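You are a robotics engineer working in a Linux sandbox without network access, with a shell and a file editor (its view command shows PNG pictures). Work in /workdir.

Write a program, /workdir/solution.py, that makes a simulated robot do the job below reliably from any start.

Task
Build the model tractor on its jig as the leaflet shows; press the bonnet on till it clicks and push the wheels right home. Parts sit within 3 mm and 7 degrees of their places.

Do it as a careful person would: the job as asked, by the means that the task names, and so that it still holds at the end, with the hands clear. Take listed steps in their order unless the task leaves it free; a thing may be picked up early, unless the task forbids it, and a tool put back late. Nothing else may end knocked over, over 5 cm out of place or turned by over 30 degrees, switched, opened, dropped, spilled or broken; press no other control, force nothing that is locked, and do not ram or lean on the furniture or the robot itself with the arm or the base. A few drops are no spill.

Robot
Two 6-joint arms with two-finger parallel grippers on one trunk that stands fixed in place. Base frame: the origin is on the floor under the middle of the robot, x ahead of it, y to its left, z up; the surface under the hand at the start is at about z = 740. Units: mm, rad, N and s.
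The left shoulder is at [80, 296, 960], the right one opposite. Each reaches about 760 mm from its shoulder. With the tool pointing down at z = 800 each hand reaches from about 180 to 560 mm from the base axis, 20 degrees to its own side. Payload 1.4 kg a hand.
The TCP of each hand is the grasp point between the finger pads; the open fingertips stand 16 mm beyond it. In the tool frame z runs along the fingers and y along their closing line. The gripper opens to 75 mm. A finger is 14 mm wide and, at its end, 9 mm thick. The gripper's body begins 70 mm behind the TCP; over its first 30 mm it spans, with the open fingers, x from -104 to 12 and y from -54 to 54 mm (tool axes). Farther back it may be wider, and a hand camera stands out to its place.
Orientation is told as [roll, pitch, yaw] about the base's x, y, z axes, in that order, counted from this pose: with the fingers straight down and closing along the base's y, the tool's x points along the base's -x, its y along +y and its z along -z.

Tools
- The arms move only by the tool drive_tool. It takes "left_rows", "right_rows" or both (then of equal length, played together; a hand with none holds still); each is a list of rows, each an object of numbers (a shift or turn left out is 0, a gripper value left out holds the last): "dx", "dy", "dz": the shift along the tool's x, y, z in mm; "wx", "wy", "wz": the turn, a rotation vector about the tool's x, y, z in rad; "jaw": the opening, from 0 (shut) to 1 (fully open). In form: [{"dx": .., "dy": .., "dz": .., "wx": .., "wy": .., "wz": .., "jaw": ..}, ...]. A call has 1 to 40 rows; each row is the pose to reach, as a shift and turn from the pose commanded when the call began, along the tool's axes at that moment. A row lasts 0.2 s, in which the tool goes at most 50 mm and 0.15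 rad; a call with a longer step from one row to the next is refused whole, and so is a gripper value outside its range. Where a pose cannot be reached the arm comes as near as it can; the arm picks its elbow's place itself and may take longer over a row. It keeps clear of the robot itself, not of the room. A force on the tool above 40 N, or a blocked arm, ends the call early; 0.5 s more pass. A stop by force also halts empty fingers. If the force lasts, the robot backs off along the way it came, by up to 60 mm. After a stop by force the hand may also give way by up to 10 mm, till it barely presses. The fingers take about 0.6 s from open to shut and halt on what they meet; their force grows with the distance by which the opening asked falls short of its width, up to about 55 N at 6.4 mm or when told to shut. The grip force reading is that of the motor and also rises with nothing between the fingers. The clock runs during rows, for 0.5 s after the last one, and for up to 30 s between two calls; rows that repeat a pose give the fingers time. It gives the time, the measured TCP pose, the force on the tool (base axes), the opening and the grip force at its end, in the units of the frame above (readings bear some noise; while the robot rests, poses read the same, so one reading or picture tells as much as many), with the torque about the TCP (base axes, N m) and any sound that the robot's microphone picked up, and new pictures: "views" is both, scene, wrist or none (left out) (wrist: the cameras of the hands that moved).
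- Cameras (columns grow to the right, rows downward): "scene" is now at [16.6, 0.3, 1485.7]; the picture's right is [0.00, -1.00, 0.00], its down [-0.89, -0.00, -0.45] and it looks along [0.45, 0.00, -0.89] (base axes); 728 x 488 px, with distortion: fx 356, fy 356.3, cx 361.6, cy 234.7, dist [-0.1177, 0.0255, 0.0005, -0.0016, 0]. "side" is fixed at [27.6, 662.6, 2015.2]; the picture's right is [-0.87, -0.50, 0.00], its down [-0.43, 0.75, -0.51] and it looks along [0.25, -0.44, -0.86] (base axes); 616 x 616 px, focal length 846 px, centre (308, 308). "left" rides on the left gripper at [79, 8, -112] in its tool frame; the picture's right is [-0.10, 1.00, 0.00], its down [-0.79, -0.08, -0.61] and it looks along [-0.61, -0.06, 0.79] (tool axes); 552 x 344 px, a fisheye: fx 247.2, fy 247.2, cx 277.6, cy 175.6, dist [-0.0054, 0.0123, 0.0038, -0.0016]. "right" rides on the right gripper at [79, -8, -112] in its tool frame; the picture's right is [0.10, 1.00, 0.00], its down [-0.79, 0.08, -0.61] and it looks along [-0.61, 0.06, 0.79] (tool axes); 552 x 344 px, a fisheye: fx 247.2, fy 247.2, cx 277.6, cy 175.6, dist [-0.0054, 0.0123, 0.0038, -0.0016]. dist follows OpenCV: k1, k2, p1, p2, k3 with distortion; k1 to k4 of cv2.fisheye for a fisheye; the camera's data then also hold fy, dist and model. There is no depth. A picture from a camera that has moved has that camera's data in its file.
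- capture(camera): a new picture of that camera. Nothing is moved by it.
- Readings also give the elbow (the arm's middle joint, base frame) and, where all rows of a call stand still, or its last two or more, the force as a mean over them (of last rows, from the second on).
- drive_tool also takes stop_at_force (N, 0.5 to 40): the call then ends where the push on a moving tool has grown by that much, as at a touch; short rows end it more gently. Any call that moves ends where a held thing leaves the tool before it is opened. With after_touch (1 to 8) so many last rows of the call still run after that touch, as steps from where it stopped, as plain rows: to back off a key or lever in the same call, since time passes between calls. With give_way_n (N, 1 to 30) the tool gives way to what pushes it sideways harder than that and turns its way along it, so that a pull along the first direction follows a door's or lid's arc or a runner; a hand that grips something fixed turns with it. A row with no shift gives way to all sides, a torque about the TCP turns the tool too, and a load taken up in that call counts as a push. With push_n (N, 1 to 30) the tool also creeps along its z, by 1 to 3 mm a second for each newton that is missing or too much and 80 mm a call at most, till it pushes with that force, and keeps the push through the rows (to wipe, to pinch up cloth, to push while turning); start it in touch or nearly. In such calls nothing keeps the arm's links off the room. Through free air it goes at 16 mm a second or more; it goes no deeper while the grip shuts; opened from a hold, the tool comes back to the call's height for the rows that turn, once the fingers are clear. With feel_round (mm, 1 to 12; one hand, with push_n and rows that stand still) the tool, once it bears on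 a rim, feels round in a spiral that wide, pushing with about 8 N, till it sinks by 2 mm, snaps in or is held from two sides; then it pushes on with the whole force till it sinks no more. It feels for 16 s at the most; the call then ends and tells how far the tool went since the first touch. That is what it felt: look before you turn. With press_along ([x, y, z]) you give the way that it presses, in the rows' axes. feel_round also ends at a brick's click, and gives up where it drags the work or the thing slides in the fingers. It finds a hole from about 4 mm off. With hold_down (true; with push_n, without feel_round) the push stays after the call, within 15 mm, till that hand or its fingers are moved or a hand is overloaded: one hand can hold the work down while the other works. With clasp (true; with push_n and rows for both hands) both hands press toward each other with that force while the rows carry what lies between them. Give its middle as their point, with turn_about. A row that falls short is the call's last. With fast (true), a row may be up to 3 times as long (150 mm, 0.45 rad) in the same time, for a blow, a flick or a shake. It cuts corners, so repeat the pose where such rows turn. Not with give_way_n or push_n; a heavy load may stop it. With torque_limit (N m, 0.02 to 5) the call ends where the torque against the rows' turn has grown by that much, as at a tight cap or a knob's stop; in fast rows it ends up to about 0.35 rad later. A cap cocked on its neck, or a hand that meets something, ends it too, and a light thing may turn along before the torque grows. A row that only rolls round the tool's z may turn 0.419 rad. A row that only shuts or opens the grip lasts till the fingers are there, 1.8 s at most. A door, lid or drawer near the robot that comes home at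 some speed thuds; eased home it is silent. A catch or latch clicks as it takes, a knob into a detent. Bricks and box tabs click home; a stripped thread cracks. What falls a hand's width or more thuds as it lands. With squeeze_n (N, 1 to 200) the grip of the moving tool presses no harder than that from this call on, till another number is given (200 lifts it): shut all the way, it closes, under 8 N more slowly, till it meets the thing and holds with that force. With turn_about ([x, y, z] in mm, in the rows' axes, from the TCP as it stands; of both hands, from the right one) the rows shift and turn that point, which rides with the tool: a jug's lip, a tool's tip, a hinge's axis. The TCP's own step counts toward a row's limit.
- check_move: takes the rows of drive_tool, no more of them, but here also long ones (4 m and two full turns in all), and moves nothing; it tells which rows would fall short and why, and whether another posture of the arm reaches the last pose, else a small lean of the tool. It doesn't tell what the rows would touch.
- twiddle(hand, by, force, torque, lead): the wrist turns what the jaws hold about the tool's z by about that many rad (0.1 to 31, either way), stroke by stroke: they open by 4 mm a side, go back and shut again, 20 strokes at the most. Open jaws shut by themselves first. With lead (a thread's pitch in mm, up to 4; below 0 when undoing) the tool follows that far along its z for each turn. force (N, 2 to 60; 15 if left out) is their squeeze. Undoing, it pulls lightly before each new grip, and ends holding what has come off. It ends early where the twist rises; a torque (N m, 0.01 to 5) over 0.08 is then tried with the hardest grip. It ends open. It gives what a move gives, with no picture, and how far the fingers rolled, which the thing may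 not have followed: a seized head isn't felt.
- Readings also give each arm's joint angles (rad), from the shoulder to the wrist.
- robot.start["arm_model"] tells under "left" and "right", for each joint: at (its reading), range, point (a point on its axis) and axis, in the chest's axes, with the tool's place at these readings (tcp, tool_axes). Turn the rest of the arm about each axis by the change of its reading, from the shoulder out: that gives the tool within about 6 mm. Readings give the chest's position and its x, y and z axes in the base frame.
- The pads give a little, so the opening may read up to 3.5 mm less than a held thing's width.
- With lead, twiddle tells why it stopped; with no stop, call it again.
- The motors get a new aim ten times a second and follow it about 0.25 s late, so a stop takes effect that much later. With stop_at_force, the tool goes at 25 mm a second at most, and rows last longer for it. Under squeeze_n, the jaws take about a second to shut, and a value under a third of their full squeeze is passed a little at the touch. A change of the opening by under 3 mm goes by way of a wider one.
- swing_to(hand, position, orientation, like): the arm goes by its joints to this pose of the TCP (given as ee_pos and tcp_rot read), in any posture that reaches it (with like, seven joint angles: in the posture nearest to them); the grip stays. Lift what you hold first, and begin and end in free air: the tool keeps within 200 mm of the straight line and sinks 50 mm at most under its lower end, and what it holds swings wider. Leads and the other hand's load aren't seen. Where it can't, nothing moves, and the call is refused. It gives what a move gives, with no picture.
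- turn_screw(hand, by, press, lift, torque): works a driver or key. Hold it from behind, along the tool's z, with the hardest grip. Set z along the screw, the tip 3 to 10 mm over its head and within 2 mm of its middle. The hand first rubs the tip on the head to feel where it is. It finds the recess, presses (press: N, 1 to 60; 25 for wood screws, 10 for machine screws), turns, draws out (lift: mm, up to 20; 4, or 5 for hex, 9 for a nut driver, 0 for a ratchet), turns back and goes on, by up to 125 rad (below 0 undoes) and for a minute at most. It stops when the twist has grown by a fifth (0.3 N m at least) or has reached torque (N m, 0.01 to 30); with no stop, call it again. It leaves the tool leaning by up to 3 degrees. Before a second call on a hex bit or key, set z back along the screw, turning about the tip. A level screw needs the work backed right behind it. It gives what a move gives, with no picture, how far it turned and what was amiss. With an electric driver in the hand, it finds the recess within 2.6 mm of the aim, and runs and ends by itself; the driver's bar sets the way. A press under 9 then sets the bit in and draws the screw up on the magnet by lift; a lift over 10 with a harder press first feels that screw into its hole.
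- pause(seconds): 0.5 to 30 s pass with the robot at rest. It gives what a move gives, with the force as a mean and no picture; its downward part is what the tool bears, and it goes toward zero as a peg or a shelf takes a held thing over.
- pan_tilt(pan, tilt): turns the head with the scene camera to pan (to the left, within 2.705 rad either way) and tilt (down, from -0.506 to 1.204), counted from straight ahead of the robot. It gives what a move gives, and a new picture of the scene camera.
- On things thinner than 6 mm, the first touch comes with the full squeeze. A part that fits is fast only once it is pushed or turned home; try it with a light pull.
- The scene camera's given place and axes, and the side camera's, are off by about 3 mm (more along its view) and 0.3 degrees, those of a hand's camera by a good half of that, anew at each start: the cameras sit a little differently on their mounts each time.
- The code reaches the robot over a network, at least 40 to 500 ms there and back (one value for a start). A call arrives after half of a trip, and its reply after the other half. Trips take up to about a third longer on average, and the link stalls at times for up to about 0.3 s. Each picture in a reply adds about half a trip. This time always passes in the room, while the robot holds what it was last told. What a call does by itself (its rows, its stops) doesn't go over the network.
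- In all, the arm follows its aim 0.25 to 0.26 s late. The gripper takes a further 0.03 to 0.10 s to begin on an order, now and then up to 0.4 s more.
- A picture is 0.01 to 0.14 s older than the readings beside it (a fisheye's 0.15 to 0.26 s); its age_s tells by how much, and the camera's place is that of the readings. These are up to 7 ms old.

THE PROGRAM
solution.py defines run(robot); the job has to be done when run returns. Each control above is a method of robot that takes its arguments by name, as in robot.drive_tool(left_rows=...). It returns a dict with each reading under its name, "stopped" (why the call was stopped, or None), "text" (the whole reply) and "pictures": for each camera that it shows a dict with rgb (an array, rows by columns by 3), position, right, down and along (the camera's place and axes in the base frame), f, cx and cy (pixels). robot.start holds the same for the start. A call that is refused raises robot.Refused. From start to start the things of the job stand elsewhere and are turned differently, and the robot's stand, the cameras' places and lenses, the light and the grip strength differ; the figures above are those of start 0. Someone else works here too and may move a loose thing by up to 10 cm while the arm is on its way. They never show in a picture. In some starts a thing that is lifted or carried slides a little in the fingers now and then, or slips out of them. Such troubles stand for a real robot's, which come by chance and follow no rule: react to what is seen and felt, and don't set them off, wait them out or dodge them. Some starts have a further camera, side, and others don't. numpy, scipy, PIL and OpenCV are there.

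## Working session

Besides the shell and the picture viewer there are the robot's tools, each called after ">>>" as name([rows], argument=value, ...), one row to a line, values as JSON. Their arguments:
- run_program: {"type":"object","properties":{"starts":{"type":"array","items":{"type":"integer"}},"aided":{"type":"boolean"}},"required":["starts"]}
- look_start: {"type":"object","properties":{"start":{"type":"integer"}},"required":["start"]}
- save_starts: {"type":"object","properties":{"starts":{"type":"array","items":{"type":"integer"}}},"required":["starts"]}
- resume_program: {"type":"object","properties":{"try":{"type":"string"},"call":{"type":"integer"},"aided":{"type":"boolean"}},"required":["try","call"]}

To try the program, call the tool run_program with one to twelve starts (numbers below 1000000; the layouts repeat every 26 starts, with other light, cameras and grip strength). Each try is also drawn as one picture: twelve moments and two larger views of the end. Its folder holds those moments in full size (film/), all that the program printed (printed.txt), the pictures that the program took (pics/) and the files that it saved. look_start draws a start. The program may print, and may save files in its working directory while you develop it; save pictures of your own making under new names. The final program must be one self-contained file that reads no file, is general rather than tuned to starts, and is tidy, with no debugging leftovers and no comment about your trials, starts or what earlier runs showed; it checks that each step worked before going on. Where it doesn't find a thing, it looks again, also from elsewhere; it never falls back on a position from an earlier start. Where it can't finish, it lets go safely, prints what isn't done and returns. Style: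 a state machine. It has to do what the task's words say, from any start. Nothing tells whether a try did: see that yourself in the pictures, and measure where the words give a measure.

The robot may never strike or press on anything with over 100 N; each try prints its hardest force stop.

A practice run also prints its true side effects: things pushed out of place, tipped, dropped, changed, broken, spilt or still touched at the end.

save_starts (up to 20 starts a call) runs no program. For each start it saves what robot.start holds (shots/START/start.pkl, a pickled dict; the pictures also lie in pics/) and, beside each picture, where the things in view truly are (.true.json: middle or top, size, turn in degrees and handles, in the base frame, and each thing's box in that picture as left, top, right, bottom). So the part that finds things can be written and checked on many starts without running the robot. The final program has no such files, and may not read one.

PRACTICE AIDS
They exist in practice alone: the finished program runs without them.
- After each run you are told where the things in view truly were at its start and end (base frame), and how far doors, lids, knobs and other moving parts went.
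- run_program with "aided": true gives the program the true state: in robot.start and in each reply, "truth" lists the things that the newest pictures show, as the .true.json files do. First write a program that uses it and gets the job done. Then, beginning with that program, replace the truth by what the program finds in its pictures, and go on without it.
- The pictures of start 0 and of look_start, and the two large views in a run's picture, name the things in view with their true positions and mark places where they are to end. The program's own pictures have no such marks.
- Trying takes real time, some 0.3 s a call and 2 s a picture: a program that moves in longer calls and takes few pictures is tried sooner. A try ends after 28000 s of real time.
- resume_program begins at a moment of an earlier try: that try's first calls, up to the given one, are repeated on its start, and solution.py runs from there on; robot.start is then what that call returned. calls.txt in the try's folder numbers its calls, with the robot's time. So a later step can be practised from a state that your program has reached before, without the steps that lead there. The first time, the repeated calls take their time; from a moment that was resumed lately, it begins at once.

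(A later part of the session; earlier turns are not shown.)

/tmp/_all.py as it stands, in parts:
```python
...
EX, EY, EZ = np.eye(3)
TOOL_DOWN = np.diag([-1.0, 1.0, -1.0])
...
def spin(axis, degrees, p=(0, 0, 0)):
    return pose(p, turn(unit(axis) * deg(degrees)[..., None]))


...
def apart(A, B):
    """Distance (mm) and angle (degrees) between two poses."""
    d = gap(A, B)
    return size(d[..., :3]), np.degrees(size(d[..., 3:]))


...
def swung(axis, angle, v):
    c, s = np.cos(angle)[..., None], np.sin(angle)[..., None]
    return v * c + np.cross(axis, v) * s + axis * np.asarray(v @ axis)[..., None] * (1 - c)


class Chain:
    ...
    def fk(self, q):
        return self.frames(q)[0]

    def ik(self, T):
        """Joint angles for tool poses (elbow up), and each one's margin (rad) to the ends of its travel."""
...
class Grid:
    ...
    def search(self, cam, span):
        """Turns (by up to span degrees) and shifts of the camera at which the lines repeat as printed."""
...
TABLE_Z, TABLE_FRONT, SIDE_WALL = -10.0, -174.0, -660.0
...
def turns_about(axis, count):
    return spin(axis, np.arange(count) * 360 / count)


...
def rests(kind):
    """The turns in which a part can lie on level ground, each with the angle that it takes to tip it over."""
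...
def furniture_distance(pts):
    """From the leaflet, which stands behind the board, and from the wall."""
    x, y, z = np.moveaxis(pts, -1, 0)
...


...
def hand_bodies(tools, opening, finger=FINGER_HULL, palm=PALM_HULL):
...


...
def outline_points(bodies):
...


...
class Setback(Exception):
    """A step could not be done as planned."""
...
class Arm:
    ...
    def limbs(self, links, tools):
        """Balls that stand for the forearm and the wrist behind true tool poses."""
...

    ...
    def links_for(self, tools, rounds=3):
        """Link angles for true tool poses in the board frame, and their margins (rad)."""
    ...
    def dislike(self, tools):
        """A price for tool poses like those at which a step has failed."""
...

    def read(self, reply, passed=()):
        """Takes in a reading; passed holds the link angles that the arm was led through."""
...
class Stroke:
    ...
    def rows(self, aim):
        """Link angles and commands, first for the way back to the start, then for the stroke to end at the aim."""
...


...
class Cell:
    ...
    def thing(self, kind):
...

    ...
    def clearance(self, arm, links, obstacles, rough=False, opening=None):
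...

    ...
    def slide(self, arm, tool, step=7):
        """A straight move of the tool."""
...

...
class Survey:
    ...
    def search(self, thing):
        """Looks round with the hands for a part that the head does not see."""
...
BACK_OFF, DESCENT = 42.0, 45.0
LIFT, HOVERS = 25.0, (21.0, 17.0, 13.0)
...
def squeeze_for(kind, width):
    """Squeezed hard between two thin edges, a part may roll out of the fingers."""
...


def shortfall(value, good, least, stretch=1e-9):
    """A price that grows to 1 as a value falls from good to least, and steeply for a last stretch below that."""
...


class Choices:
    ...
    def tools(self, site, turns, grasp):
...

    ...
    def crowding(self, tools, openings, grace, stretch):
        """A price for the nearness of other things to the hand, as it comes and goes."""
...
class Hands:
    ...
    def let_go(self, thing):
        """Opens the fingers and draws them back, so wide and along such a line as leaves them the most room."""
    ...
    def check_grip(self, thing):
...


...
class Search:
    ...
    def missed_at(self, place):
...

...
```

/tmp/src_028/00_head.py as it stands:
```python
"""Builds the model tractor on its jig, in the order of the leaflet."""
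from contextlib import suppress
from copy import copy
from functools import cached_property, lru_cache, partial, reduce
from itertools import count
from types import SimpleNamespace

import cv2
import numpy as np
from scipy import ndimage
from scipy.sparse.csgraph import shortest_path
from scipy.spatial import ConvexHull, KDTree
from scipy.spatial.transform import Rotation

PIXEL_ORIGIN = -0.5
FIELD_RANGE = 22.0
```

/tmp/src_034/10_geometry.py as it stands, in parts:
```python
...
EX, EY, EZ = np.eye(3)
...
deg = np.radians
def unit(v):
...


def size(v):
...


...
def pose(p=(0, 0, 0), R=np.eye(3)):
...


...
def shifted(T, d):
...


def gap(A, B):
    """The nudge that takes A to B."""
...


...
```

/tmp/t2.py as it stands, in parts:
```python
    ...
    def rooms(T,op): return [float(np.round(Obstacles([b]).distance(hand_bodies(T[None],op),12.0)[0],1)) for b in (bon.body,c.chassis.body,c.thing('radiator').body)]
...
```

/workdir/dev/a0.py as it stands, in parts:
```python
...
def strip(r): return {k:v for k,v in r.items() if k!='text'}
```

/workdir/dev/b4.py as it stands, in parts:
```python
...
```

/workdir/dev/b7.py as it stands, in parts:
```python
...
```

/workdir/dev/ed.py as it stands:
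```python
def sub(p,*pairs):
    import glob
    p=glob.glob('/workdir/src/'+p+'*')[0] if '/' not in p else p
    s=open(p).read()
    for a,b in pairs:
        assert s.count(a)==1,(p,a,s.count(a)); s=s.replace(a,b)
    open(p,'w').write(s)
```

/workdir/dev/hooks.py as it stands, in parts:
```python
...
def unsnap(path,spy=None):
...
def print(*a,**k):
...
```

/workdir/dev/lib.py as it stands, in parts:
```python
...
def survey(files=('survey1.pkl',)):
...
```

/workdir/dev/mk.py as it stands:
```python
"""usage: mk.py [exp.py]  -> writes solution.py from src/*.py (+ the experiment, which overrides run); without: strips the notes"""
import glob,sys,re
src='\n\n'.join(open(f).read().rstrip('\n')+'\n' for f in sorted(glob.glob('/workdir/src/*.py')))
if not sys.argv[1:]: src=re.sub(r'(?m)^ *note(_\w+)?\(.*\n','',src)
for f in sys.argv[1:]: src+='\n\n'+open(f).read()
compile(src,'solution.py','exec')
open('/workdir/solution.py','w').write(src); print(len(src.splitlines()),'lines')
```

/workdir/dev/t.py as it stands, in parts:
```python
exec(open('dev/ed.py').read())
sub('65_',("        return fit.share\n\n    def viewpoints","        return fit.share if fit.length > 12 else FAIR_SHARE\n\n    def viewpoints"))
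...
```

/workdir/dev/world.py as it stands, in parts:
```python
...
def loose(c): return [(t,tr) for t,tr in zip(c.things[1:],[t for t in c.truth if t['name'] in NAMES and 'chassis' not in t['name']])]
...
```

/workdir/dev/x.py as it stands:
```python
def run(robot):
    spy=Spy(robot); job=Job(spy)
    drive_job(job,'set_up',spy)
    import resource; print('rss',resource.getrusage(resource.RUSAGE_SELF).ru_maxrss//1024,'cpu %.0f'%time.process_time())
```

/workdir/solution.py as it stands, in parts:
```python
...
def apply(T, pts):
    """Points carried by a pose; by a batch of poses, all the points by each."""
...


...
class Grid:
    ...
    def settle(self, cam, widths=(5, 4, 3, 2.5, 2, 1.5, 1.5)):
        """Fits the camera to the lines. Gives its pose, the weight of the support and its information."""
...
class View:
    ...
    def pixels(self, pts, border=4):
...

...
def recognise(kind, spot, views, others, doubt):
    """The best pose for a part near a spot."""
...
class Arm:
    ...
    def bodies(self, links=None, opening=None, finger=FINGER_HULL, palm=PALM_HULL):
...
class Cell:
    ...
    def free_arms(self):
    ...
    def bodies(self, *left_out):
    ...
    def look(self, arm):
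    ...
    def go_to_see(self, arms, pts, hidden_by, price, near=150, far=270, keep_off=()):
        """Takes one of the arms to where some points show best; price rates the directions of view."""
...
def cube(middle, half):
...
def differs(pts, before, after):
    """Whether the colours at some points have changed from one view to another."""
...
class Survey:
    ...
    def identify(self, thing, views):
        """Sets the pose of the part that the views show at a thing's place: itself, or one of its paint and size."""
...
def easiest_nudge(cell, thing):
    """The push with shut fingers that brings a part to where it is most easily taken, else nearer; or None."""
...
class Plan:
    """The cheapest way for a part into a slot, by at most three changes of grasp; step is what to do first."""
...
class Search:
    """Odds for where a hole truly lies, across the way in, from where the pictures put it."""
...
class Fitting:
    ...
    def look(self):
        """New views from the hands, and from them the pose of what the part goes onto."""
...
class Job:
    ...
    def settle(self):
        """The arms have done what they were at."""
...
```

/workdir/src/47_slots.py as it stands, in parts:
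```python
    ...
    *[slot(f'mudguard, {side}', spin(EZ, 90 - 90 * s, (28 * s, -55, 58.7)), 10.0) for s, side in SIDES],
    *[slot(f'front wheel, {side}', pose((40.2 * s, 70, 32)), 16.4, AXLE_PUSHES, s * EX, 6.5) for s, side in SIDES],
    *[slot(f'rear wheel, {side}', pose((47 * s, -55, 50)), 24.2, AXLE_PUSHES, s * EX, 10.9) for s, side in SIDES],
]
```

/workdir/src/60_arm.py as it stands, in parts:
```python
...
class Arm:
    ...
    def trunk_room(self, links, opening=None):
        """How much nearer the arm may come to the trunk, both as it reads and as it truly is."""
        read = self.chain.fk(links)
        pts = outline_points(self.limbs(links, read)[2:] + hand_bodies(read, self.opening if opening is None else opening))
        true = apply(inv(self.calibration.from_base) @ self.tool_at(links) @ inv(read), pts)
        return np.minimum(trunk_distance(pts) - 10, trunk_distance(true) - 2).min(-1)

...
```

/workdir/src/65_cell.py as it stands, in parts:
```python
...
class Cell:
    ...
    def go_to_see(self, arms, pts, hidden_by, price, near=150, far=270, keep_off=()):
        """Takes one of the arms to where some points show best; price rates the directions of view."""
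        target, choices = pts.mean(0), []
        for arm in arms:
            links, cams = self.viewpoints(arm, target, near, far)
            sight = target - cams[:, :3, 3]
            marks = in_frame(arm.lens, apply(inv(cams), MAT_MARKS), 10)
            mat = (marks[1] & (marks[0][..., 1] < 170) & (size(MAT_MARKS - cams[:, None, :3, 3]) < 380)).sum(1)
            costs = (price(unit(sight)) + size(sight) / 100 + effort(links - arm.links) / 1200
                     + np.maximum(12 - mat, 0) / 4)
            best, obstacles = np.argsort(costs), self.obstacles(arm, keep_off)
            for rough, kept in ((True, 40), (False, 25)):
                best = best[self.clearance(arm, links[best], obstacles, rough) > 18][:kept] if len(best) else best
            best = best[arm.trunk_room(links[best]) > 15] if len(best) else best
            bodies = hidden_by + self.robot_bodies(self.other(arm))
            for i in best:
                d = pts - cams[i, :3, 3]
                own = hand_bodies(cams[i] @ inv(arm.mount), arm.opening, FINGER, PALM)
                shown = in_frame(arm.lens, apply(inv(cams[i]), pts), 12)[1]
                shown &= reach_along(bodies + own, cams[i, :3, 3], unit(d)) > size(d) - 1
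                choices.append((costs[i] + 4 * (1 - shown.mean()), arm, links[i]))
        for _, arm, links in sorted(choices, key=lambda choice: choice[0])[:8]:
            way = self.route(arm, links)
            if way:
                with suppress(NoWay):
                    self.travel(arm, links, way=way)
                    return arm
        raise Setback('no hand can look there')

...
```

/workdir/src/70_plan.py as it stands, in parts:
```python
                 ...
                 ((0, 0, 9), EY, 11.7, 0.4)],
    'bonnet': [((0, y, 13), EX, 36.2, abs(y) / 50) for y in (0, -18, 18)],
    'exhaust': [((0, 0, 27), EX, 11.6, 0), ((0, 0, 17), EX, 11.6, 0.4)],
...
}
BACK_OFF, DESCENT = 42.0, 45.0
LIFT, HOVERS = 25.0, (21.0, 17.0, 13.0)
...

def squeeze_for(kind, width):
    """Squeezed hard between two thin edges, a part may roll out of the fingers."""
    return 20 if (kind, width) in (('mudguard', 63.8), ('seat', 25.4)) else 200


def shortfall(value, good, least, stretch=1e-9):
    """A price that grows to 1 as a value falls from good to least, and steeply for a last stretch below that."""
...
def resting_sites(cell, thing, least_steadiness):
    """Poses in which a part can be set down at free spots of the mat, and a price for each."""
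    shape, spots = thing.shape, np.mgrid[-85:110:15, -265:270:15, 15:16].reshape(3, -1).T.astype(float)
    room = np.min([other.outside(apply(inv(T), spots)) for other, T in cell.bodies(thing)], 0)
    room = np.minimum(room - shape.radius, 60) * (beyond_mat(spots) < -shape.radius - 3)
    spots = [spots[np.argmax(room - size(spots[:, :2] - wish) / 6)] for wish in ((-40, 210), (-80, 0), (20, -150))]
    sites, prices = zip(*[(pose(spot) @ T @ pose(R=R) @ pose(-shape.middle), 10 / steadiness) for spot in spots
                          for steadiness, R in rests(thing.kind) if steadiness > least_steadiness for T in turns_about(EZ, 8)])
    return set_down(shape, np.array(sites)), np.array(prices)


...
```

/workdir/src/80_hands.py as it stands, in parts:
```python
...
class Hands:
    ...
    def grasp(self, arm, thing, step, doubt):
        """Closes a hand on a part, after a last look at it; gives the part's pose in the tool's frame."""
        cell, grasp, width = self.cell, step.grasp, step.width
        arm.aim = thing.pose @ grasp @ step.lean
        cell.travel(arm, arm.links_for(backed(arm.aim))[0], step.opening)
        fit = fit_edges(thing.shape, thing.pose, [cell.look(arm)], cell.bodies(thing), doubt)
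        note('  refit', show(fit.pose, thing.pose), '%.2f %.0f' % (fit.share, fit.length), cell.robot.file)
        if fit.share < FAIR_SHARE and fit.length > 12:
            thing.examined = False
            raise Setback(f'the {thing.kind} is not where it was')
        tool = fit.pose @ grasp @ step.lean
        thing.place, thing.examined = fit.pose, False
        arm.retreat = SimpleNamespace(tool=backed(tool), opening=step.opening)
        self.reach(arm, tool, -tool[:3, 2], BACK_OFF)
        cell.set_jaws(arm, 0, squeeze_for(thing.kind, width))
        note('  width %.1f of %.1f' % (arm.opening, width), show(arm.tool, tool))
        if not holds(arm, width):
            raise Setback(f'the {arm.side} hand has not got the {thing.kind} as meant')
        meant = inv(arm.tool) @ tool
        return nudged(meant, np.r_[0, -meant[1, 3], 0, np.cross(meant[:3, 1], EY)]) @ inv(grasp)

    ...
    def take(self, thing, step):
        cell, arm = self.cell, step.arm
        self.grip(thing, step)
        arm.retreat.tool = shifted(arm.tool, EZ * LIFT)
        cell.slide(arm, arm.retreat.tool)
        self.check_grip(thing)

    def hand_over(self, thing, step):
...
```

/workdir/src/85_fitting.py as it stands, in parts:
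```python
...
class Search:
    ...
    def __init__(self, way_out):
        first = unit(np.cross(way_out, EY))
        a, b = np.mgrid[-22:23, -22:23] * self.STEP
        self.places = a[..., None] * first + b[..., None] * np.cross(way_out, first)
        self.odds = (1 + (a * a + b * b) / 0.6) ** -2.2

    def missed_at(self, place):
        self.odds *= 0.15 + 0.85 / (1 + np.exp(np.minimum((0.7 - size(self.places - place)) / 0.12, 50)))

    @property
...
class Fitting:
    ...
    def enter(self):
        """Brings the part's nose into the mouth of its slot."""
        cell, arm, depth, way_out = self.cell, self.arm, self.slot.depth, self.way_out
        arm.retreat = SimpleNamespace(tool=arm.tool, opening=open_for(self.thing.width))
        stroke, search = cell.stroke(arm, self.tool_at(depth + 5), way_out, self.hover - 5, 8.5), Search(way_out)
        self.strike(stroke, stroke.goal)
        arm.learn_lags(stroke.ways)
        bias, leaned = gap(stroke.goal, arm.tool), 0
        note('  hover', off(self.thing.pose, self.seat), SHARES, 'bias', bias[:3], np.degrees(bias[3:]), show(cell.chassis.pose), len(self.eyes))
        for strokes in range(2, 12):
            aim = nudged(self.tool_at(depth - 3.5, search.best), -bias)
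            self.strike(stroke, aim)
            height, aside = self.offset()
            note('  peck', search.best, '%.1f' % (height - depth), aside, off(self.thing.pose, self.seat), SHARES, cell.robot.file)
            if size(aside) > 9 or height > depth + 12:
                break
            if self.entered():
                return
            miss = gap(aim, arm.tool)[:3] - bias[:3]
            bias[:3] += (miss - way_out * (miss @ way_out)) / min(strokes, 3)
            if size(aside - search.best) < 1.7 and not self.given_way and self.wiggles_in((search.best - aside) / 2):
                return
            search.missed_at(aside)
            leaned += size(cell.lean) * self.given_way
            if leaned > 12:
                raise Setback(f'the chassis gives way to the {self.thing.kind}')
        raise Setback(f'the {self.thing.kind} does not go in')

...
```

```bash
cd /workdir; cat > /tmp/e.py <<'E'
exec(open('dev/ed.py').read())
sub('47_',("pose((40.2 * s, 70, 32))","pose((40.2 * s, 70, 31.8))"),("pose((47 * s, -55, 50))","pose((47 * s, -55.1, 50.4))"))
sub('70_',("[((0, y, 13), EX, 36.2, abs(y) / 50) for y in (0, -18, 18)]","[((0, y, 13), EX, 36.2, price) for y, price in ((0, 0), (-18, 0.2), (18, 0.9))]"))
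sub('65_',("obstacles, rough) > 18][:kept]","obstacles, rough) > 20][:kept]"))
sub('85_',('''            search.missed_at(aside)
            leaned += size(cell.lean) * self.given_way
''','''            # a part that tips the chassis has caught it on the side that goes down
            search.missed_at(search.best - 0.6 * unit([*cell.lean, 0]) if self.given_way else aside)
            leaned += size(cell.lean) * self.given_way
'''),("if leaned > 12:","if leaned > 16:"))
sub('80_',('''        arm.retreat.tool = shifted(arm.tool, EZ * LIFT)
        cell.slide(arm, arm.retreat.tool)
        self.check_grip(thing)
''','''        low, grip = arm.tool, thing.grip
        arm.retreat.tool = shifted(low, EZ * LIFT)
        cell.slide(arm, arm.retreat.tool)
        self.check_grip(thing)
        if (thing.kind, thing.width) in EDGE_PINCHES and size(gap(grip, thing.grip)[[3, 5]]) > deg(6):
            cell.slide(arm, shifted(low, 3 * EZ))
            self.let_go(thing)
            raise Setback(f'the {thing.kind} has rolled between the fingers')
'''))
sub('70_',('''def squeeze_for(kind, width):
    """Squeezed hard between two thin edges, a part may roll out of the fingers."""
    return 20 if (kind, width) in (('mudguard', 63.8), ('seat', 25.4)) else 200


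''',''),("BACK_OFF, DESCENT = 42.0, 45.0","EDGE_PINCHES = (('mudguard', 63.8), ('seat', 25.4))  # squeezed hard between thin edges, a part may roll out\nBACK_OFF, DESCENT = 42.0, 45.0"))
sub('80_',("squeeze_for(thing.kind, width)","20 if (thing.kind, width) in EDGE_PINCHES else 200"))
E
python3 /tmp/e.py; grep -n 'FIELD_RANGE =' src/*.py; grep -n 'def gap' -A8 src/10_geometry.py; grep -n 'def unit' -A4 src/10_geometry.py; python3 - <<'E'
import glob
for f in sorted(glob.glob('src/*.py')):
    for i,l in enumerate(open(f)):
        if len(l.rstrip('\n'))>120 and not l.strip().startswith('note'): print(f[4:6],i+1,l.rstrip())
E
```

```text
src/00_head.py:17:FIELD_RANGE = 22.0
62:def gap(A, B):
63-    """The nudge that takes A to B."""
64-    return np.concatenate([B[..., :3, 3] - A[..., :3, 3], turn_of(B[..., :3, :3] @ flip(A[..., :3, :3]))], -1)
65-
66-
67-def apart(A, B):
68-    """Distance (mm) and angle (degrees) between two poses."""
69-    d = gap(A, B)
70-    return size(d[..., :3]), np.degrees(size(d[..., 3:]))
9:def unit(v):
10-    v = np.asarray(v, float)
11-    return v / (np.linalg.norm(v, axis=-1, keepdims=True) + 1e-12)
12-
13-
25 25             load[..., joint] += weight * np.cross(axes[..., joint, :], points[..., end, :] - points[..., joint, :])[..., 2]
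30 167     cam, support, _ = max((grid.settle(shifted(guess, EZ * dz), (3, 2.5, 2, 2, 1.5, 1.5, 1.2, 1.2)) for dz in (-7, 0, 7)),
40 175             d = ndimage.map_coordinates(values, (at[i, :, j] + (self.middle - origin) / step).T, order=1, mode='nearest')
50 134         weights = np.concatenate([trace[3] * view.trust / (1 + trace[3].sum() / 60) for view, trace in zip(views, traces)])
52 66         self.pts = middle + step * np.moveaxis(np.mgrid[-count[0]:count[0] + 1, -count[1]:count[1] + 1, :1][..., 0], 0, -1)
52 84         cells = (self.eye + d * (self.pts[0, 0, 2] - self.eye[2]) / np.minimum(d[:, 2:], -1) - self.pts[0, 0])[:, :2] / self.step
52 104             self.maps[paints] = np.dstack([(self.like(paint) - self.usual) * self.open for paint in paints]).astype(np.float32)
52 127     """The level shift of a pose, by up to doubt (mm), that explains most; with that area and its share of the body's."""
60 33         self.home = self.chain.ik(spin(EZ, 16 * self.sign, (300, 370 * self.sign, 1110)) @ spin(EY, -30) @ pose(R=TOOL_DOWN))[0]
60 65         pts = outline_points(self.limbs(links, read)[2:] + hand_bodies(read, self.opening if opening is None else opening))
60 143         best = np.argmin(np.maximum(min(rooms[-1], 8) - rooms[:-1], 0) ** 2 / 12 + 2 * (1 - shares[:, 0]) + 0.3 * (flips < 0).sum(1))
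65 125         room, trunk_room = self.clearance(arm, ends, obstacles, False, opening) * 0.8 - 1.5, arm.trunk_room(ends, opening) - 1
65 157                 place, turn, joints = (list(arm.stopped_at[arm.side + key]) for key in ('_ee_pos', '_tcp_rot', '_joint angles'))
65 231         rounds = swung(way_out, np.arange(12) * np.pi / 3, unit(np.cross(way_out, EY))) * np.linspace(1.0, 2.2, 12)[:, None]
68 69             if thing.overview and thing.place is not None and differs(apply(thing.place, thing.shape.skin), thing.overview, view):
68 112                 arm = cell.go_to_see(cell.arms, cube((x, y, 0), 45), cell.bodies(), lambda d: d[:, 0] + d[:, 2], 230, 330)
68 147                 views.append(cell.look(cell.go_to_see(cell.free_arms(), pts, [], lambda d: 6 * (1 - d @ direction), 170, 290)))
68 175         found, which = max(((recognise(kind, thing.middle, views, cell.bodies(thing), 4 + 0.4 * thing.shape.radius), other)
70 47             rows.append((pose(point - depth * fingers, np.stack([np.cross(y, fingers), y, fingers], 1)), width, price + extra))
70 133                 crowding[rest] = 2.5 * tight + self.crowding(tools[rest], self.openings[tight, which[rest]], grace[rest], stretch)
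70 168             prices[good] += shortfall(room.min(-1), 40, 20) + shortfall(pts[..., 2].min(-1), 150, 125) + arm.dislike(tools)
70 198                           for steadiness, R in rests(thing.kind) if steadiness > least_steadiness for T in turns_about(EZ, 8)])
70 250                 and apart(poses[0], poses[-1])[1] < 50 and furniture_distance(pts).min() > 0 and pts[:, 0].min() > TABLE_FRONT + 30):
70 251             pushes.append(SimpleNamespace(kind='nudge', start=point - 16 * way, shift=way * (length + 8), place=poses[-1]))
70 273             for shift, left_out in ((0, None), (DESCENT * EZ / 2, None), (DESCENT * EZ, None), (push.shift / 2, thing), (push.shift, thing)):
70 278                     extra[good] += (shortfall(margin, 0.2, 0.04) + shortfall(np.minimum(room, arm.trunk_room(links, 0)), 4, 1)) / 3
70 280                 options.append((price + extra.min(), SimpleNamespace(arm=arm, tool=tools[extra.argmin()], **vars(push))))
70 339             values.append(np.array([np.minimum.reduce([values[0][a], by_site[a].min(0), by_hand[a].min(1)]) for a in (0, 1)]))
80 137         room = np.minimum(room.reshape(len(tools), -1), arm.trunk_room(links[:, -1], openings)[:, None] + 3 + BACK_OFF - steps)
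85 20         return self.places.reshape(-1, 3)[ndimage.gaussian_filter(self.odds, 0.65 / self.STEP, mode='constant').argmax()]
```

```bash
cd /workdir; cat > /tmp/e.py <<'E'
exec(open('dev/ed.py').read())
sub('85_',('''        a, b = np.mgrid[-22:23, -22:23] * self.STEP
        self.places =''','''        a, b = np.mgrid[-22:23, -22:23] * self.STEP
        self.way_out = way_out
        self.places ='''),('''        self.odds *= 0.15 + 0.85 / (1 + np.exp(np.minimum((0.7 - size(self.places - place)) / 0.12, 50)))
''','''        distance = size(np.cross(self.places - place, self.way_out))
        self.odds *= 0.15 + 0.85 / (1 + np.exp((0.7 - distance) / 0.12))
'''),('''        return self.places.reshape(-1, 3)[ndimage.gaussian_filter(self.odds, 0.65 / self.STEP, mode='constant').argmax()]
''','''        chances = ndimage.gaussian_filter(self.odds, 0.65 / self.STEP, mode='constant')
        return self.places.reshape(-1, 3)[chances.argmax()]
'''))
sub('80_',('''        room = np.minimum(room.reshape(len(tools), -1), arm.trunk_room(links[:, -1], openings)[:, None] + 3 + BACK_OFF - steps)
''','''        trunk_room = arm.trunk_room(links[:, -1], openings)[:, None] + 3 + BACK_OFF - steps
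        room = np.minimum(room.reshape(len(tools), -1), trunk_room)
'''))
sub('70_',('''            rows.append((pose(point - depth * fingers, np.stack([np.cross(y, fingers), y, fingers], 1)), width, price + extra))
''','''            axes = np.stack([np.cross(y, fingers), y, fingers], 1)
            rows.append((pose(point - depth * fingers, axes), width, price + extra))
'''),('''                crowding[rest] = 2.5 * tight + self.crowding(tools[rest], self.openings[tight, which[rest]], grace[rest], stretch)
''','''                openings = self.openings[tight, which[rest]]
                crowding[rest] = 2.5 * tight + self.crowding(tools[rest], openings, grace[rest], stretch)
'''),('''            prices[good] += shortfall(room.min(-1), 40, 20) + shortfall(pts[..., 2].min(-1), 150, 125) + arm.dislike(tools)
''','''            prices[good] += shortfall(room.min(-1), 40, 20) + shortfall(pts[..., 2].min(-1), 150, 125)
            prices[good] += arm.dislike(tools)
'''),('''    sites, prices = zip(*[(pose(spot) @ T @ pose(R=R) @ pose(-shape.middle), 10 / steadiness) for spot in spots
                          for steadiness, R in rests(thing.kind) if steadiness > least_steadiness for T in turns_about(EZ, 8)])
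''','''    sites, prices = zip(*[(pose(spot) @ T @ pose(R=R) @ pose(-shape.middle), 10 / steadiness) for spot in spots
                          for steadiness, R in rests(thing.kind) if steadiness > least_steadiness
                          for T in turns_about(EZ, 8)])
'''),('''                and apart(poses[0], poses[-1])[1] < 50 and furniture_distance(pts).min() > 0 and pts[:, 0].min() > TABLE_FRONT + 30):
            pushes.append(SimpleNamespace(kind='nudge', start=point - 16 * way, shift=way * (length + 8), place=poses[-1]))
''','''                and apart(poses[0], poses[-1])[1] < 50
                and furniture_distance(pts).min() > 0 and pts[:, 0].min() > TABLE_FRONT + 30):
            pushes.append(SimpleNamespace(start=point - 16 * way, shift=way * (length + 8), place=poses[-1]))
'''),('''            for shift, left_out in ((0, None), (DESCENT * EZ / 2, None), (DESCENT * EZ, None), (push.shift / 2, thing), (push.shift, thing)):
''','''            for shift, left_out in ((0, None), (DESCENT * EZ / 2, None), (DESCENT * EZ, None),
                                    (push.shift / 2, thing), (push.shift, thing)):
'''),('''                    extra[good] += (shortfall(margin, 0.2, 0.04) + shortfall(np.minimum(room, arm.trunk_room(links, 0)), 4, 1)) / 3
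''','''                    room = np.minimum(room, arm.trunk_room(links, 0))
                    extra[good] += (shortfall(margin, 0.2, 0.04) + shortfall(room, 4, 1)) / 3
'''),('''                options.append((price + extra.min(), SimpleNamespace(arm=arm, tool=tools[extra.argmin()], **vars(push))))
''','''                step = SimpleNamespace(kind='nudge', arm=arm, tool=tools[extra.argmin()], **vars(push))
                options.append((price + extra.min(), step))
'''),('''            values.append(np.array([np.minimum.reduce([values[0][a], by_site[a].min(0), by_hand[a].min(1)]) for a in (0, 1)]))
''','''            values.append(np.min([values[0], np.min(by_site, 1), [prices.min(1) for prices in by_hand]], 0))
'''))
sub('68_',)
sub('65_',('''        room, trunk_room = self.clearance(arm, ends, obstacles, False, opening) * 0.8 - 1.5, arm.trunk_room(ends, opening) - 1
''','''        room = self.clearance(arm, ends, obstacles, False, opening) * 0.8 - 1.5
        trunk_room = arm.trunk_room(ends, opening) - 1
'''),('''                place, turn, joints = (list(arm.stopped_at[arm.side + key]) for key in ('_ee_pos', '_tcp_rot', '_joint angles'))
''','''                place, turn, joints = (list(arm.stopped_at[arm.side + key])
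                                       for key in ('_ee_pos', '_tcp_rot', '_joint angles'))
'''),('''        rounds = swung(way_out, np.arange(12) * np.pi / 3, unit(np.cross(way_out, EY))) * np.linspace(1.0, 2.2, 12)[:, None]
        links = arm.links_for(shifted(tool, np.vstack([rounds, (0, 0, 0)])))[0]
''','''        ways = swung(way_out, np.arange(12) * np.pi / 3, unit(np.cross(way_out, EY)))
        links = arm.links_for(shifted(tool, np.vstack([ways * np.linspace(1.0, 2.2, 12)[:, None], (0, 0, 0)])))[0]
'''))
sub('60_',('''        self.home = self.chain.ik(spin(EZ, 16 * self.sign, (300, 370 * self.sign, 1110)) @ spin(EY, -30) @ pose(R=TOOL_DOWN))[0]
''','''        home = spin(EZ, 16 * self.sign, (300, 370 * self.sign, 1110)) @ spin(EY, -30) @ pose(R=TOOL_DOWN)
        self.home = self.chain.ik(home)[0]
'''),('''        read = self.chain.fk(links)
        pts = outline_points(self.limbs(links, read)[2:] + hand_bodies(read, self.opening if opening is None else opening))
''','''        read, opening = self.chain.fk(links), self.opening if opening is None else opening
        pts = outline_points(self.limbs(links, read)[2:] + hand_bodies(read, opening))
'''),('''        best = np.argmin(np.maximum(min(rooms[-1], 8) - rooms[:-1], 0) ** 2 / 12 + 2 * (1 - shares[:, 0]) + 0.3 * (flips < 0).sum(1))
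''','''        lack = np.maximum(min(rooms[-1], 8) - rooms[:-1], 0)
        best = np.argmin(lack ** 2 / 12 + 2 * (1 - shares[:, 0]) + 0.3 * (flips < 0).sum(1))
'''))
E
python3 /tmp/e.py; cat src/68_survey.py
```

```text
# ----------------------------------------------------------------------------------------------
# Finding the board and the parts
# ----------------------------------------------------------------------------------------------
MAT_HEIGHT = 750.0
HEAD_AIMS = [(0, 1.05), (0, 0.9), (0.3, 1.0), (-0.3, 1.0), (0, 1.2), (0.6, 0.9), (-0.6, 0.9)]
SEARCH_SPOTS = [(60, -60), (60, 60), (120, -230), (-20, -250), (-100, 0), (100, 260), (-60, 280), (0, 420), (0, -420)]


def cube(middle, half):
    return np.asarray(middle) + box(pm(half), pm(half), (0, half), '')[0][0]


def slanted(d):
    """A price for directions of view: least for one that is steep, but clear of the glare from above."""
    return 6 * (d[:, 2] + 0.83) ** 2 + 8 * np.maximum(-d[:, 2] - 0.9, 0)


def differs(pts, before, after):
    """Whether the colours at some points have changed from one view to another."""
    colours = [view.colours(view.pixels(pts)[0][None])[0] for view in (before, after)]
    return (size(colours[0] - colours[1]) > 45).mean() > 0.15


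class Survey:
    def __init__(self, cell):
        self.cell, self.mistakes = cell, []

    def find_board(self):
        for pan, tilt in HEAD_AIMS:
            board = find_board(self.cell.ask('pan_tilt', pan=pan, tilt=tilt)['pictures']['scene'], MAT_HEIGHT)
            if board is not None:
                return self.cell.set_board(board)
        raise Setback('the board is not to be seen')

    def calibrate(self, arm):
        """Looks at the mat's corners and at the chassis, to learn where the camera and the fingers truly are."""
        cell = self.cell
        targets = [(-60, 230 * arm.sign, 0), (100, 230 * arm.sign, 0), (0, 70, 50), (0, -55, 60)]
        for attempt in range(9):
            if len(arm.calibration.samples) < len(targets):
                cell.go_to_see([arm], cube(targets[len(arm.calibration.samples)], 20), [],
                               lambda d: 2 * (d[:, 2] + 1) + cell.random.random(len(d)), 200, 300)
                view = cell.look(arm)
                if attempt == 0:
                    self.find_fingers(arm, view)
        cell.park(arm)
        if len(arm.calibration.samples) < len(targets):
            raise Setback(f"the {arm.side} camera does not find the mat's grid")

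    @staticmethod
    def find_fingers(arm, view):
        fingers = Shape(both_sides(moved(FINGER.solids, pose(EY * arm.opening / 2)), 1), 2)
        view = copy(view)
        view.cam, view.eye, view.robot, view.trust = arm.read_mount, arm.read_mount[:3, 3], [(PALM, pose())], 1.0
        fit = fit_edges(fingers, pose(), [view], [], leeway(1.7, 0.2))
        arm.mount = inv(fit.pose) @ arm.read_mount
        note('mount', show(fit.pose), '%.2f' % fit.share)

    def find_chassis(self):
        if self.cell.follow_base(self.cell.chassis, self.cell.views) < FAIR_SHARE:
            raise Setback('the chassis is not on its jig')

    def take_stock(self):
        """From the head: notices which loose parts have moved, and finds those whose places are not known."""
        cell = self.cell
        cell.park(*cell.arms)
        view = cell.look_from_head()
        for thing in cell.loose():
            if thing.overview and thing.place is not None and differs(apply(thing.place, thing.shape.skin), thing.overview, view):
                note('changed', thing.kind)
                thing.forget()
            thing.overview = view
        self.find_in_holders(view)
        self.find_in(view)

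    def mistaken(self, kind, spot):
        """Whether a close look has shown that no such part lies there."""
        return any(sought == kind and size((at - spot)[:2]) < 20 for sought, at in self.mistakes)

    def find_in_holders(self, view):
        cell = self.cell
        for thing in cell.missing():
            for place in HOLDERS.get(thing.kind, []):
                taken = any(size(T[:3, 3] - place) < 15 for shape, T in cell.bodies() if shape is thing.shape)
                if not taken and not self.mistaken(thing.kind, place):
                    patch = Patch(view, place + thing.shape.middle, 80, 1.5, cell.bodies())
                    found = match(thing.shape, pose(place), [patch], 3)
                    note('holder', thing.kind, '%.2f' % found.quality)
                    if found.quality > -0.22:
                        thing.place = pose(place)
                        break

    def find_in(self, view):
        cell = self.cell
        if not cell.missing():
            return
        patch = Patch(view, np.array([60, 0, 8.0]), (280, 560), 2.0, cell.bodies())
        for thing in cell.missing():
            spots = [spot for spot in patch.spots(thing.kind) if not self.mistaken(thing.kind, spot)]
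            rivals = sum(MAIN_PAINTS[other.kind] == MAIN_PAINTS[thing.kind] for other in cell.missing())
            found = max((recognise(thing.kind, spot, [view], cell.bodies(), 4 + 0.5 * thing.shape.radius)
                         for spot in spots[:rivals + 1]), key=lambda found: found.worth, default=None)
            if found and found.quality > 0.15:
                thing.place = found.pose
                patch.allow_for(*thing.body)

    def search(self, thing):
        """Looks round with the hands for a part that the head does not see."""
        cell = self.cell
        for x, y in SEARCH_SPOTS:
            with suppress(Setback):
                arm = cell.go_to_see(cell.arms, cube((x, y, 0), 45), cell.bodies(), lambda d: d[:, 0] + d[:, 2], 230, 330)
                self.find_in(cell.look(arm))
                cell.park(arm)
            if thing.place is not None:
                return
        self.mistakes = []
        raise Setback(f'the {thing.kind} is not to be seen')

    def examine(self, thing):
        """Finds how a part lies, from two sides or more; and its neighbours too, where they show."""
        cell, views = self.cell, []
        spot, pts = thing.middle, apply(thing.place, thing.shape.few_points)
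        for _ in range(4):
            seen = np.array([unit(spot - view.eye) for view in views] + [EZ])
            arm = cell.go_to_see(cell.arms, pts, cell.bodies(thing),
                                 lambda d: slanted(d) + 12 * np.maximum(d @ seen.T - 0.75, 0).sum(1), 160, 260)
            views.append(cell.look(arm))
            if len(views) > 1 and self.identify(thing, views):
                break
        else:
            self.mistakes.append((thing.kind, spot))
            thing.forget()
        if not thing.examined:
            raise Setback(f'the {thing.kind} is not where it seemed to be')
        for other in cell.loose():
            if other.place is not None and not other.examined and size(other.middle - spot) < 130:
                pts = apply(other.place, other.shape.skin)
                if all(view.sees(pts, cell.bodies(other)).mean() > 0.7 for view in views):
                    self.identify(other, views)

    def look_over(self, pts, directions):
        """Views of some points on the tractor, from near each of the directions."""
        cell, views = self.cell, []
        for direction in unit(directions):
            with suppress(Setback):
                views.append(cell.look(cell.go_to_see(cell.free_arms(), pts, [], lambda d: 6 * (1 - d @ direction), 170, 290)))
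        if not views:
            raise Setback('no hand can look at the tractor')
        cell.follow_base(cell.chassis, views)
        return views

    def seating(self, thing, slot, views):
        """Measures a part at its slot, and tells whether it is 'home', 'near' to that or 'away'."""
        cell = self.cell
        seat, way_out = cell.nearest_seat(slot, thing.place), cell.slot_pose(slot)[1]
        guesses = [seat, shifted(seat, way_out * 4), shifted(seat, way_out * slot.depth * 0.7)]
        guesses += [thing.place] * bool(apart(thing.place, seat)[0] < slot.depth + 8)
        fit = max((fit_edges(thing.shape, guess, views, cell.bodies(thing), leeway(1.2, 2.5)) for guess in guesses),
                  key=lambda fit: fit.share - apart(fit.pose, seat)[0] / 100)
        distance, angle = apart(fit.pose, seat)
        note('  seating', slot.name, off(fit.pose, seat), '%.2f %.0f' % (fit.share, fit.length), cell.robot.file)
        if fit.length < 12:
            return 'home'
        if fit.share < FAIR_SHARE:
            return 'away'
        thing.place = fit.pose
        return 'home' if distance < 2.2 and angle < 6.5 else 'near'

    def identify(self, thing, views):
        """Sets the pose of the part that the views show at a thing's place: itself, or one of its paint and size."""
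        cell = self.cell
        rivals = {other.kind: other for other in cell.loose() if not other.examined and other.kind not in HOLDERS
                  and MAIN_PAINTS[other.kind] == MAIN_PAINTS[thing.kind]}
        found, which = max(((recognise(kind, thing.middle, views, cell.bodies(thing), 4 + 0.4 * thing.shape.radius), other)
                            for kind, other in {**rivals, thing.kind: thing}.items()), key=lambda pair: pair[0].worth)
        note('  identify', thing.kind, which.kind, 'q%.2f e%.2f' % (found.quality, found.share), show(found.pose))
        if found.share < 0.42 or found.quality < (0.3 if found.share < 0.58 else 0.12):
            return False
        thing.forget()
        which.place, which.examined = found.pose, True
        return True
```

```bash
cd /workdir; cat src/00_head.py; sed -n 18,28p src/25_*; sed -n 162,172p src/30_*; sed -n 168,178p src/40_*; sed -n 128,138p src/50_*; sed -n 60,68p src/52_*; sed -n 80,86p src/52_*; sed -n 100,106p src/52_*; sed -n 126,128p src/52_*
```

```text
"""Builds the model tractor on its jig, in the order of the leaflet."""
import re
from contextlib import suppress
from copy import copy
from functools import cached_property, lru_cache, partial, reduce
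from itertools import count, product
from types import SimpleNamespace

import cv2
import numpy as np
from scipy import ndimage
from scipy.sparse.csgraph import shortest_path
from scipy.spatial import ConvexHull, KDTree
from scipy.spatial.transform import Rotation

PIXEL_ORIGIN = -0.5
FIELD_RANGE = 22.0
        return np.maximum(self.BACKLASH - learnt, 3e-4)

    def model(self, q, slack):
        """Camera poses, their slopes for the joints and for the rigid terms, and the joint terms' factors."""
        T, axes, points = self.chain.frames(q)
        load = np.cross(axes, apply(T, (-40, 0, -110))[..., None, :] - points)[..., 2]
        for joint, end, weight in ((1, 2, 1.5), (1, 3, 1.0), (2, 3, 1.0)):
            load[..., joint] += weight * np.cross(axes[..., joint, :], points[..., end, :] - points[..., joint, :])[..., 2]
        factors = np.stack([np.ones_like(q), load / 100, np.tanh(load / 5), slack + 0 * q, q - self.chain.at,
                            np.sin(q), np.cos(q)], -1) * self.JOINT_SD
        offsets = (factors * self.terms[:-len(self.RIGID_SD)].reshape(6, -1)).sum(-1) - self.BACKLASH * slack
def locate_head(picture, guess):
    """The head camera's pose from the grid, given a close guess; None if unsure."""
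    grid = Grid(picture['rgb'], Lens(picture))
    if len(grid.rays) < 300:
        return None
    cam, support, _ = max((grid.settle(shifted(guess, EZ * dz), (3, 2.5, 2, 2, 1.5, 1.5, 1.2, 1.2)) for dz in (-7, 0, 7)),
                          key=lambda fit: fit[1])
    return cam if support > 0.5 * len(grid.rays) else None


def find_board(picture, height):
        origin, step, values = self.field
        M = (np.dstack([poses[:, :3, :3], poses[:, :3, 3] - self.middle]) / step).astype(np.float32)
        at = M @ np.vstack([pts.T, np.ones(len(pts))]).astype(np.float32)
        half = ((self.hi - self.middle + limit) / step).astype(np.float32)
        i, j = np.nonzero((np.abs(at[:, 0]) < half[0]) & (np.abs(at[:, 1]) < half[1]) & (np.abs(at[:, 2]) < half[2]))
        least = np.full(len(poses), limit)
        if len(i):
            d = ndimage.map_coordinates(values, (at[i, :, j] + (self.middle - origin) / step).T, order=1, mode='nearest')
            first = np.nonzero(np.diff(i, prepend=-1))[0]
            least[i[first]] = np.minimum(np.minimum.reduceat(d, first), limit)
        return least
    spread = np.linalg.cholesky(np.linalg.inv(prior))
    T, nudges = guess, SCATTER @ spread.T
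    wide = 2.5 * (size(spread[:3]).max() + shape.radius * size(spread[3:]).max() / 2)
    for doubt, widths in ((wide, (2.5, 2.0, 1.5, 1.2, 1.0, 1.0)), (0, (1.2, 1.0, 0.8, 0.8))):
        traces = [view.trace(shape, T, others, doubt) for view in views]
        J, places, odds, lengths = map(np.concatenate, zip(*traces))
        weights = np.concatenate([trace[3] * view.trust / (1 + trace[3].sum() / 60) for view, trace in zip(views, traces)])
        squares = (J[:, :, None] * J[:, None]).reshape(-1, 36)
        for width in widths:
            misses = places - (nudges @ J.T)[..., None]
            near = odds * np.exp(-0.5 * np.minimum((misses / width) ** 2, 50))

class Patch:
    """What a view shows on a level grid: the evidence, from -1 to 1, for something of a given paint."""

    def __init__(self, view, middle, half, step, others):
        self.eye, self.step, count = view.eye, step, np.round(np.broadcast_to(half, 2) / step).astype(int)
        self.pts = middle + step * np.moveaxis(np.mgrid[-count[0]:count[0] + 1, -count[1]:count[1] + 1, :1][..., 0], 0, -1)
        uv, self.open = view.pixels(self.pts)
        self.like = lru_cache(None)(partial(likeness, cv2.GaussianBlur(view.colours(uv), (0, 0), 0.6)))

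    def window(self, shape, T, border, more=0):
        """The ranges of cells that a body may cover, and some more, kept off the border."""
        d = apply(T, shape.corners) - self.eye
        cells = (self.eye + d * (self.pts[0, 0, 2] - self.eye[2]) / np.minimum(d[:, 2:], -1) - self.pts[0, 0])[:, :2] / self.step
        lo = np.clip(cells.min(0).astype(int) - more, border, np.array(self.open.shape) - border - 1)
        hi = np.clip(cells.max(0).astype(int) + 2 + more, lo + 1, np.array(self.open.shape) - border)
            self.maps = {}

    def evidence(self, paints):
        if paints not in self.maps:
            self.maps[paints] = np.dstack([(self.like(paint) - self.usual) * self.open for paint in paints]).astype(np.float32)
        return self.maps[paints]

def match(shape, T, patches, doubt):
    """The level shift of a pose, by up to doubt (mm), that explains most; with that area and its share of the body's."""
    step = patches[0].step
```

```bash
cd /workdir; cat > /tmp/e.py <<'E'
exec(open('dev/ed.py').read())
sub('25_',('''            load[..., joint] += weight * np.cross(axes[..., joint, :], points[..., end, :] - points[..., joint, :])[..., 2]
''','''            lever = points[..., end, :] - points[..., joint, :]
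            load[..., joint] += weight * np.cross(axes[..., joint, :], lever)[..., 2]
'''))
sub('30_',('''    cam, support, _ = max((grid.settle(shifted(guess, EZ * dz), (3, 2.5, 2, 2, 1.5, 1.5, 1.2, 1.2)) for dz in (-7, 0, 7)),
                          key=lambda fit: fit[1])
''','''    fits = [grid.settle(shifted(guess, EZ * dz), (3, 2.5, 2, 2, 1.5, 1.5, 1.2, 1.2)) for dz in (-7, 0, 7)]
    cam, support, _ = max(fits, key=lambda fit: fit[1])
'''))
sub('40_',('''            d = ndimage.map_coordinates(values, (at[i, :, j] + (self.middle - origin) / step).T, order=1, mode='nearest')
''','''            cells = at[i, :, j] + (self.middle - origin) / step
            d = ndimage.map_coordinates(values, cells.T, order=1, mode='nearest')
'''))
sub('50_',('''        weights = np.concatenate([trace[3] * view.trust / (1 + trace[3].sum() / 60) for view, trace in zip(views, traces)])
''','''        weights = np.concatenate([trace[3] * view.trust / (1 + trace[3].sum() / 60)
                                  for view, trace in zip(views, traces)])
'''))
sub('52_',('''        self.eye, self.step, count = view.eye, step, np.round(np.broadcast_to(half, 2) / step).astype(int)
        self.pts = middle + step * np.moveaxis(np.mgrid[-count[0]:count[0] + 1, -count[1]:count[1] + 1, :1][..., 0], 0, -1)
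''','''        self.eye, self.step, (nx, ny) = view.eye, step, np.round(np.broadcast_to(half, 2) / step).astype(int)
        self.pts = middle + step * np.moveaxis(np.mgrid[-nx:nx + 1, -ny:ny + 1, :1][..., 0], 0, -1)
'''),('''        d = apply(T, shape.corners) - self.eye
        cells = (self.eye + d * (self.pts[0, 0, 2] - self.eye[2]) / np.minimum(d[:, 2:], -1) - self.pts[0, 0])[:, :2] / self.step
''','''        d, eye = apply(T, shape.corners) - self.eye, self.eye - self.pts[0, 0]
        cells = (eye - d * eye[2] / np.minimum(d[:, 2:], -1))[:, :2] / self.step
'''),('''            self.maps[paints] = np.dstack([(self.like(paint) - self.usual) * self.open for paint in paints]).astype(np.float32)
''','''            maps = [(self.like(paint) - self.usual) * self.open for paint in paints]
            self.maps[paints] = np.dstack(maps).astype(np.float32)
'''),('''"""The level shift of a pose, by up to doubt (mm), that explains most; with that area and its share of the body's."""''','''"""The level shift of a pose, up to doubt (mm), that explains most; with that area and its share of the body's."""'''))
sub('68_',('''def differs(pts, before, after):
    """Whether the colours at some points have changed from one view to another."""
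    colours = [view.colours(view.pixels(pts)[0][None])[0] for view in (before, after)]
''','''def has_moved(thing, view):
    """Whether the colours at a thing's place have changed since the head last saw it."""
    pts = apply(thing.place, thing.shape.skin)
    colours = [each.colours(each.pixels(pts)[0][None])[0] for each in (thing.overview, view)]
'''),("differs(apply(thing.place, thing.shape.skin), thing.overview, view)","has_moved(thing, view)"),
('''                arm = cell.go_to_see(cell.arms, cube((x, y, 0), 45), cell.bodies(), lambda d: d[:, 0] + d[:, 2], 230, 330)
''','''                pts = cube((x, y, 0), 45)
                arm = cell.go_to_see(cell.arms, pts, cell.bodies(), lambda d: d[:, 0] + d[:, 2], 230, 330)
'''),('''                views.append(cell.look(cell.go_to_see(cell.free_arms(), pts, [], lambda d: 6 * (1 - d @ direction), 170, 290)))
''','''                arm = cell.go_to_see(cell.free_arms(), pts, [], lambda d: 6 * (1 - d @ direction), 170, 290)
                views.append(cell.look(arm))
'''),('''        found, which = max(((recognise(kind, thing.middle, views, cell.bodies(thing), 4 + 0.4 * thing.shape.radius), other)
                            for kind, other in {**rivals, thing.kind: thing}.items()), key=lambda pair: pair[0].worth)
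''','''        doubt = 4 + 0.4 * thing.shape.radius
        found, which = max(((recognise(kind, thing.middle, views, cell.bodies(thing), doubt), other)
                            for kind, other in {**rivals, thing.kind: thing}.items()), key=lambda pair: pair[0].worth)
'''))
E
python3 /tmp/e.py; python3 dev/mk.py; python3 dev/lint.py; awk 'length>120{print FNR": "length}' solution.py; wc solution.py; python3 dev/mk.py dev/hooks.py dev/x.py; cat > dev/b9.py <<'E'
exec(open('/workdir/dev/world.py').read())
job,_=unsnap('/workdir/runs/038_start188/snap_0458_plan.pkl'); c=job.cell
p=Plan(c,job.part,job.todo[0]); print(easiest_nudge(c,job.part).kind)
job,_=unsnap('/workdir/runs/038_start188/snap_0458_take.pkl'); c=job.cell
print(job.survey.identify(job.part,c.views[-2:]), [has_moved(t,t.overview) for t in c.loose() if t.overview])
s=Search(EZ)
for i in range(4):
    s.missed_at(s.best-0.6*EX); print(s.best)
s=Search(EX)
for i in range(6):
    s.missed_at(s.best); print(s.best)
E
OMP_NUM_THREADS=1 timeout 550 python3 -u dev/b9.py | cat
```

```text
2981 lines
unused def run 2978
long lines []
  2981  17648 151419 solution.py
3107 lines
  plan 6.1 take/left put_down/left insert/left
  nudges 40 [0.8 0.8 0.8 0.8 0.8 0.8] [1.3, 1.3, 1.3, 1.3]
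nudge
  identify mudguard mudguard q0.94 e0.71 (123.3 87.1 2.1|73.9 -66.5 73.8)
True [np.False_, np.False_, np.False_, np.False_, np.False_]
[ 0.3 -0.   0. ]
[ 0.4 -0.   0. ]
[ 0.6 -0.   0. ]
[ 0.7 -0.   0. ]
[0. 0. 0.]
[0. 0. 0.]
[-0.   0.1 -0.6]
[ 0.  -0.1  0.7]
[ 0.  -0.9 -0.3]
[0.  1.  0.1]
```

```bash
cd /workdir; sed -i 's/search.best - 0.6 \* unit/search.best - 0.3 * unit/' src/85_fitting.py; python3 dev/mk.py dev/hooks.py dev/x.py
```

```text
3107 lines
```

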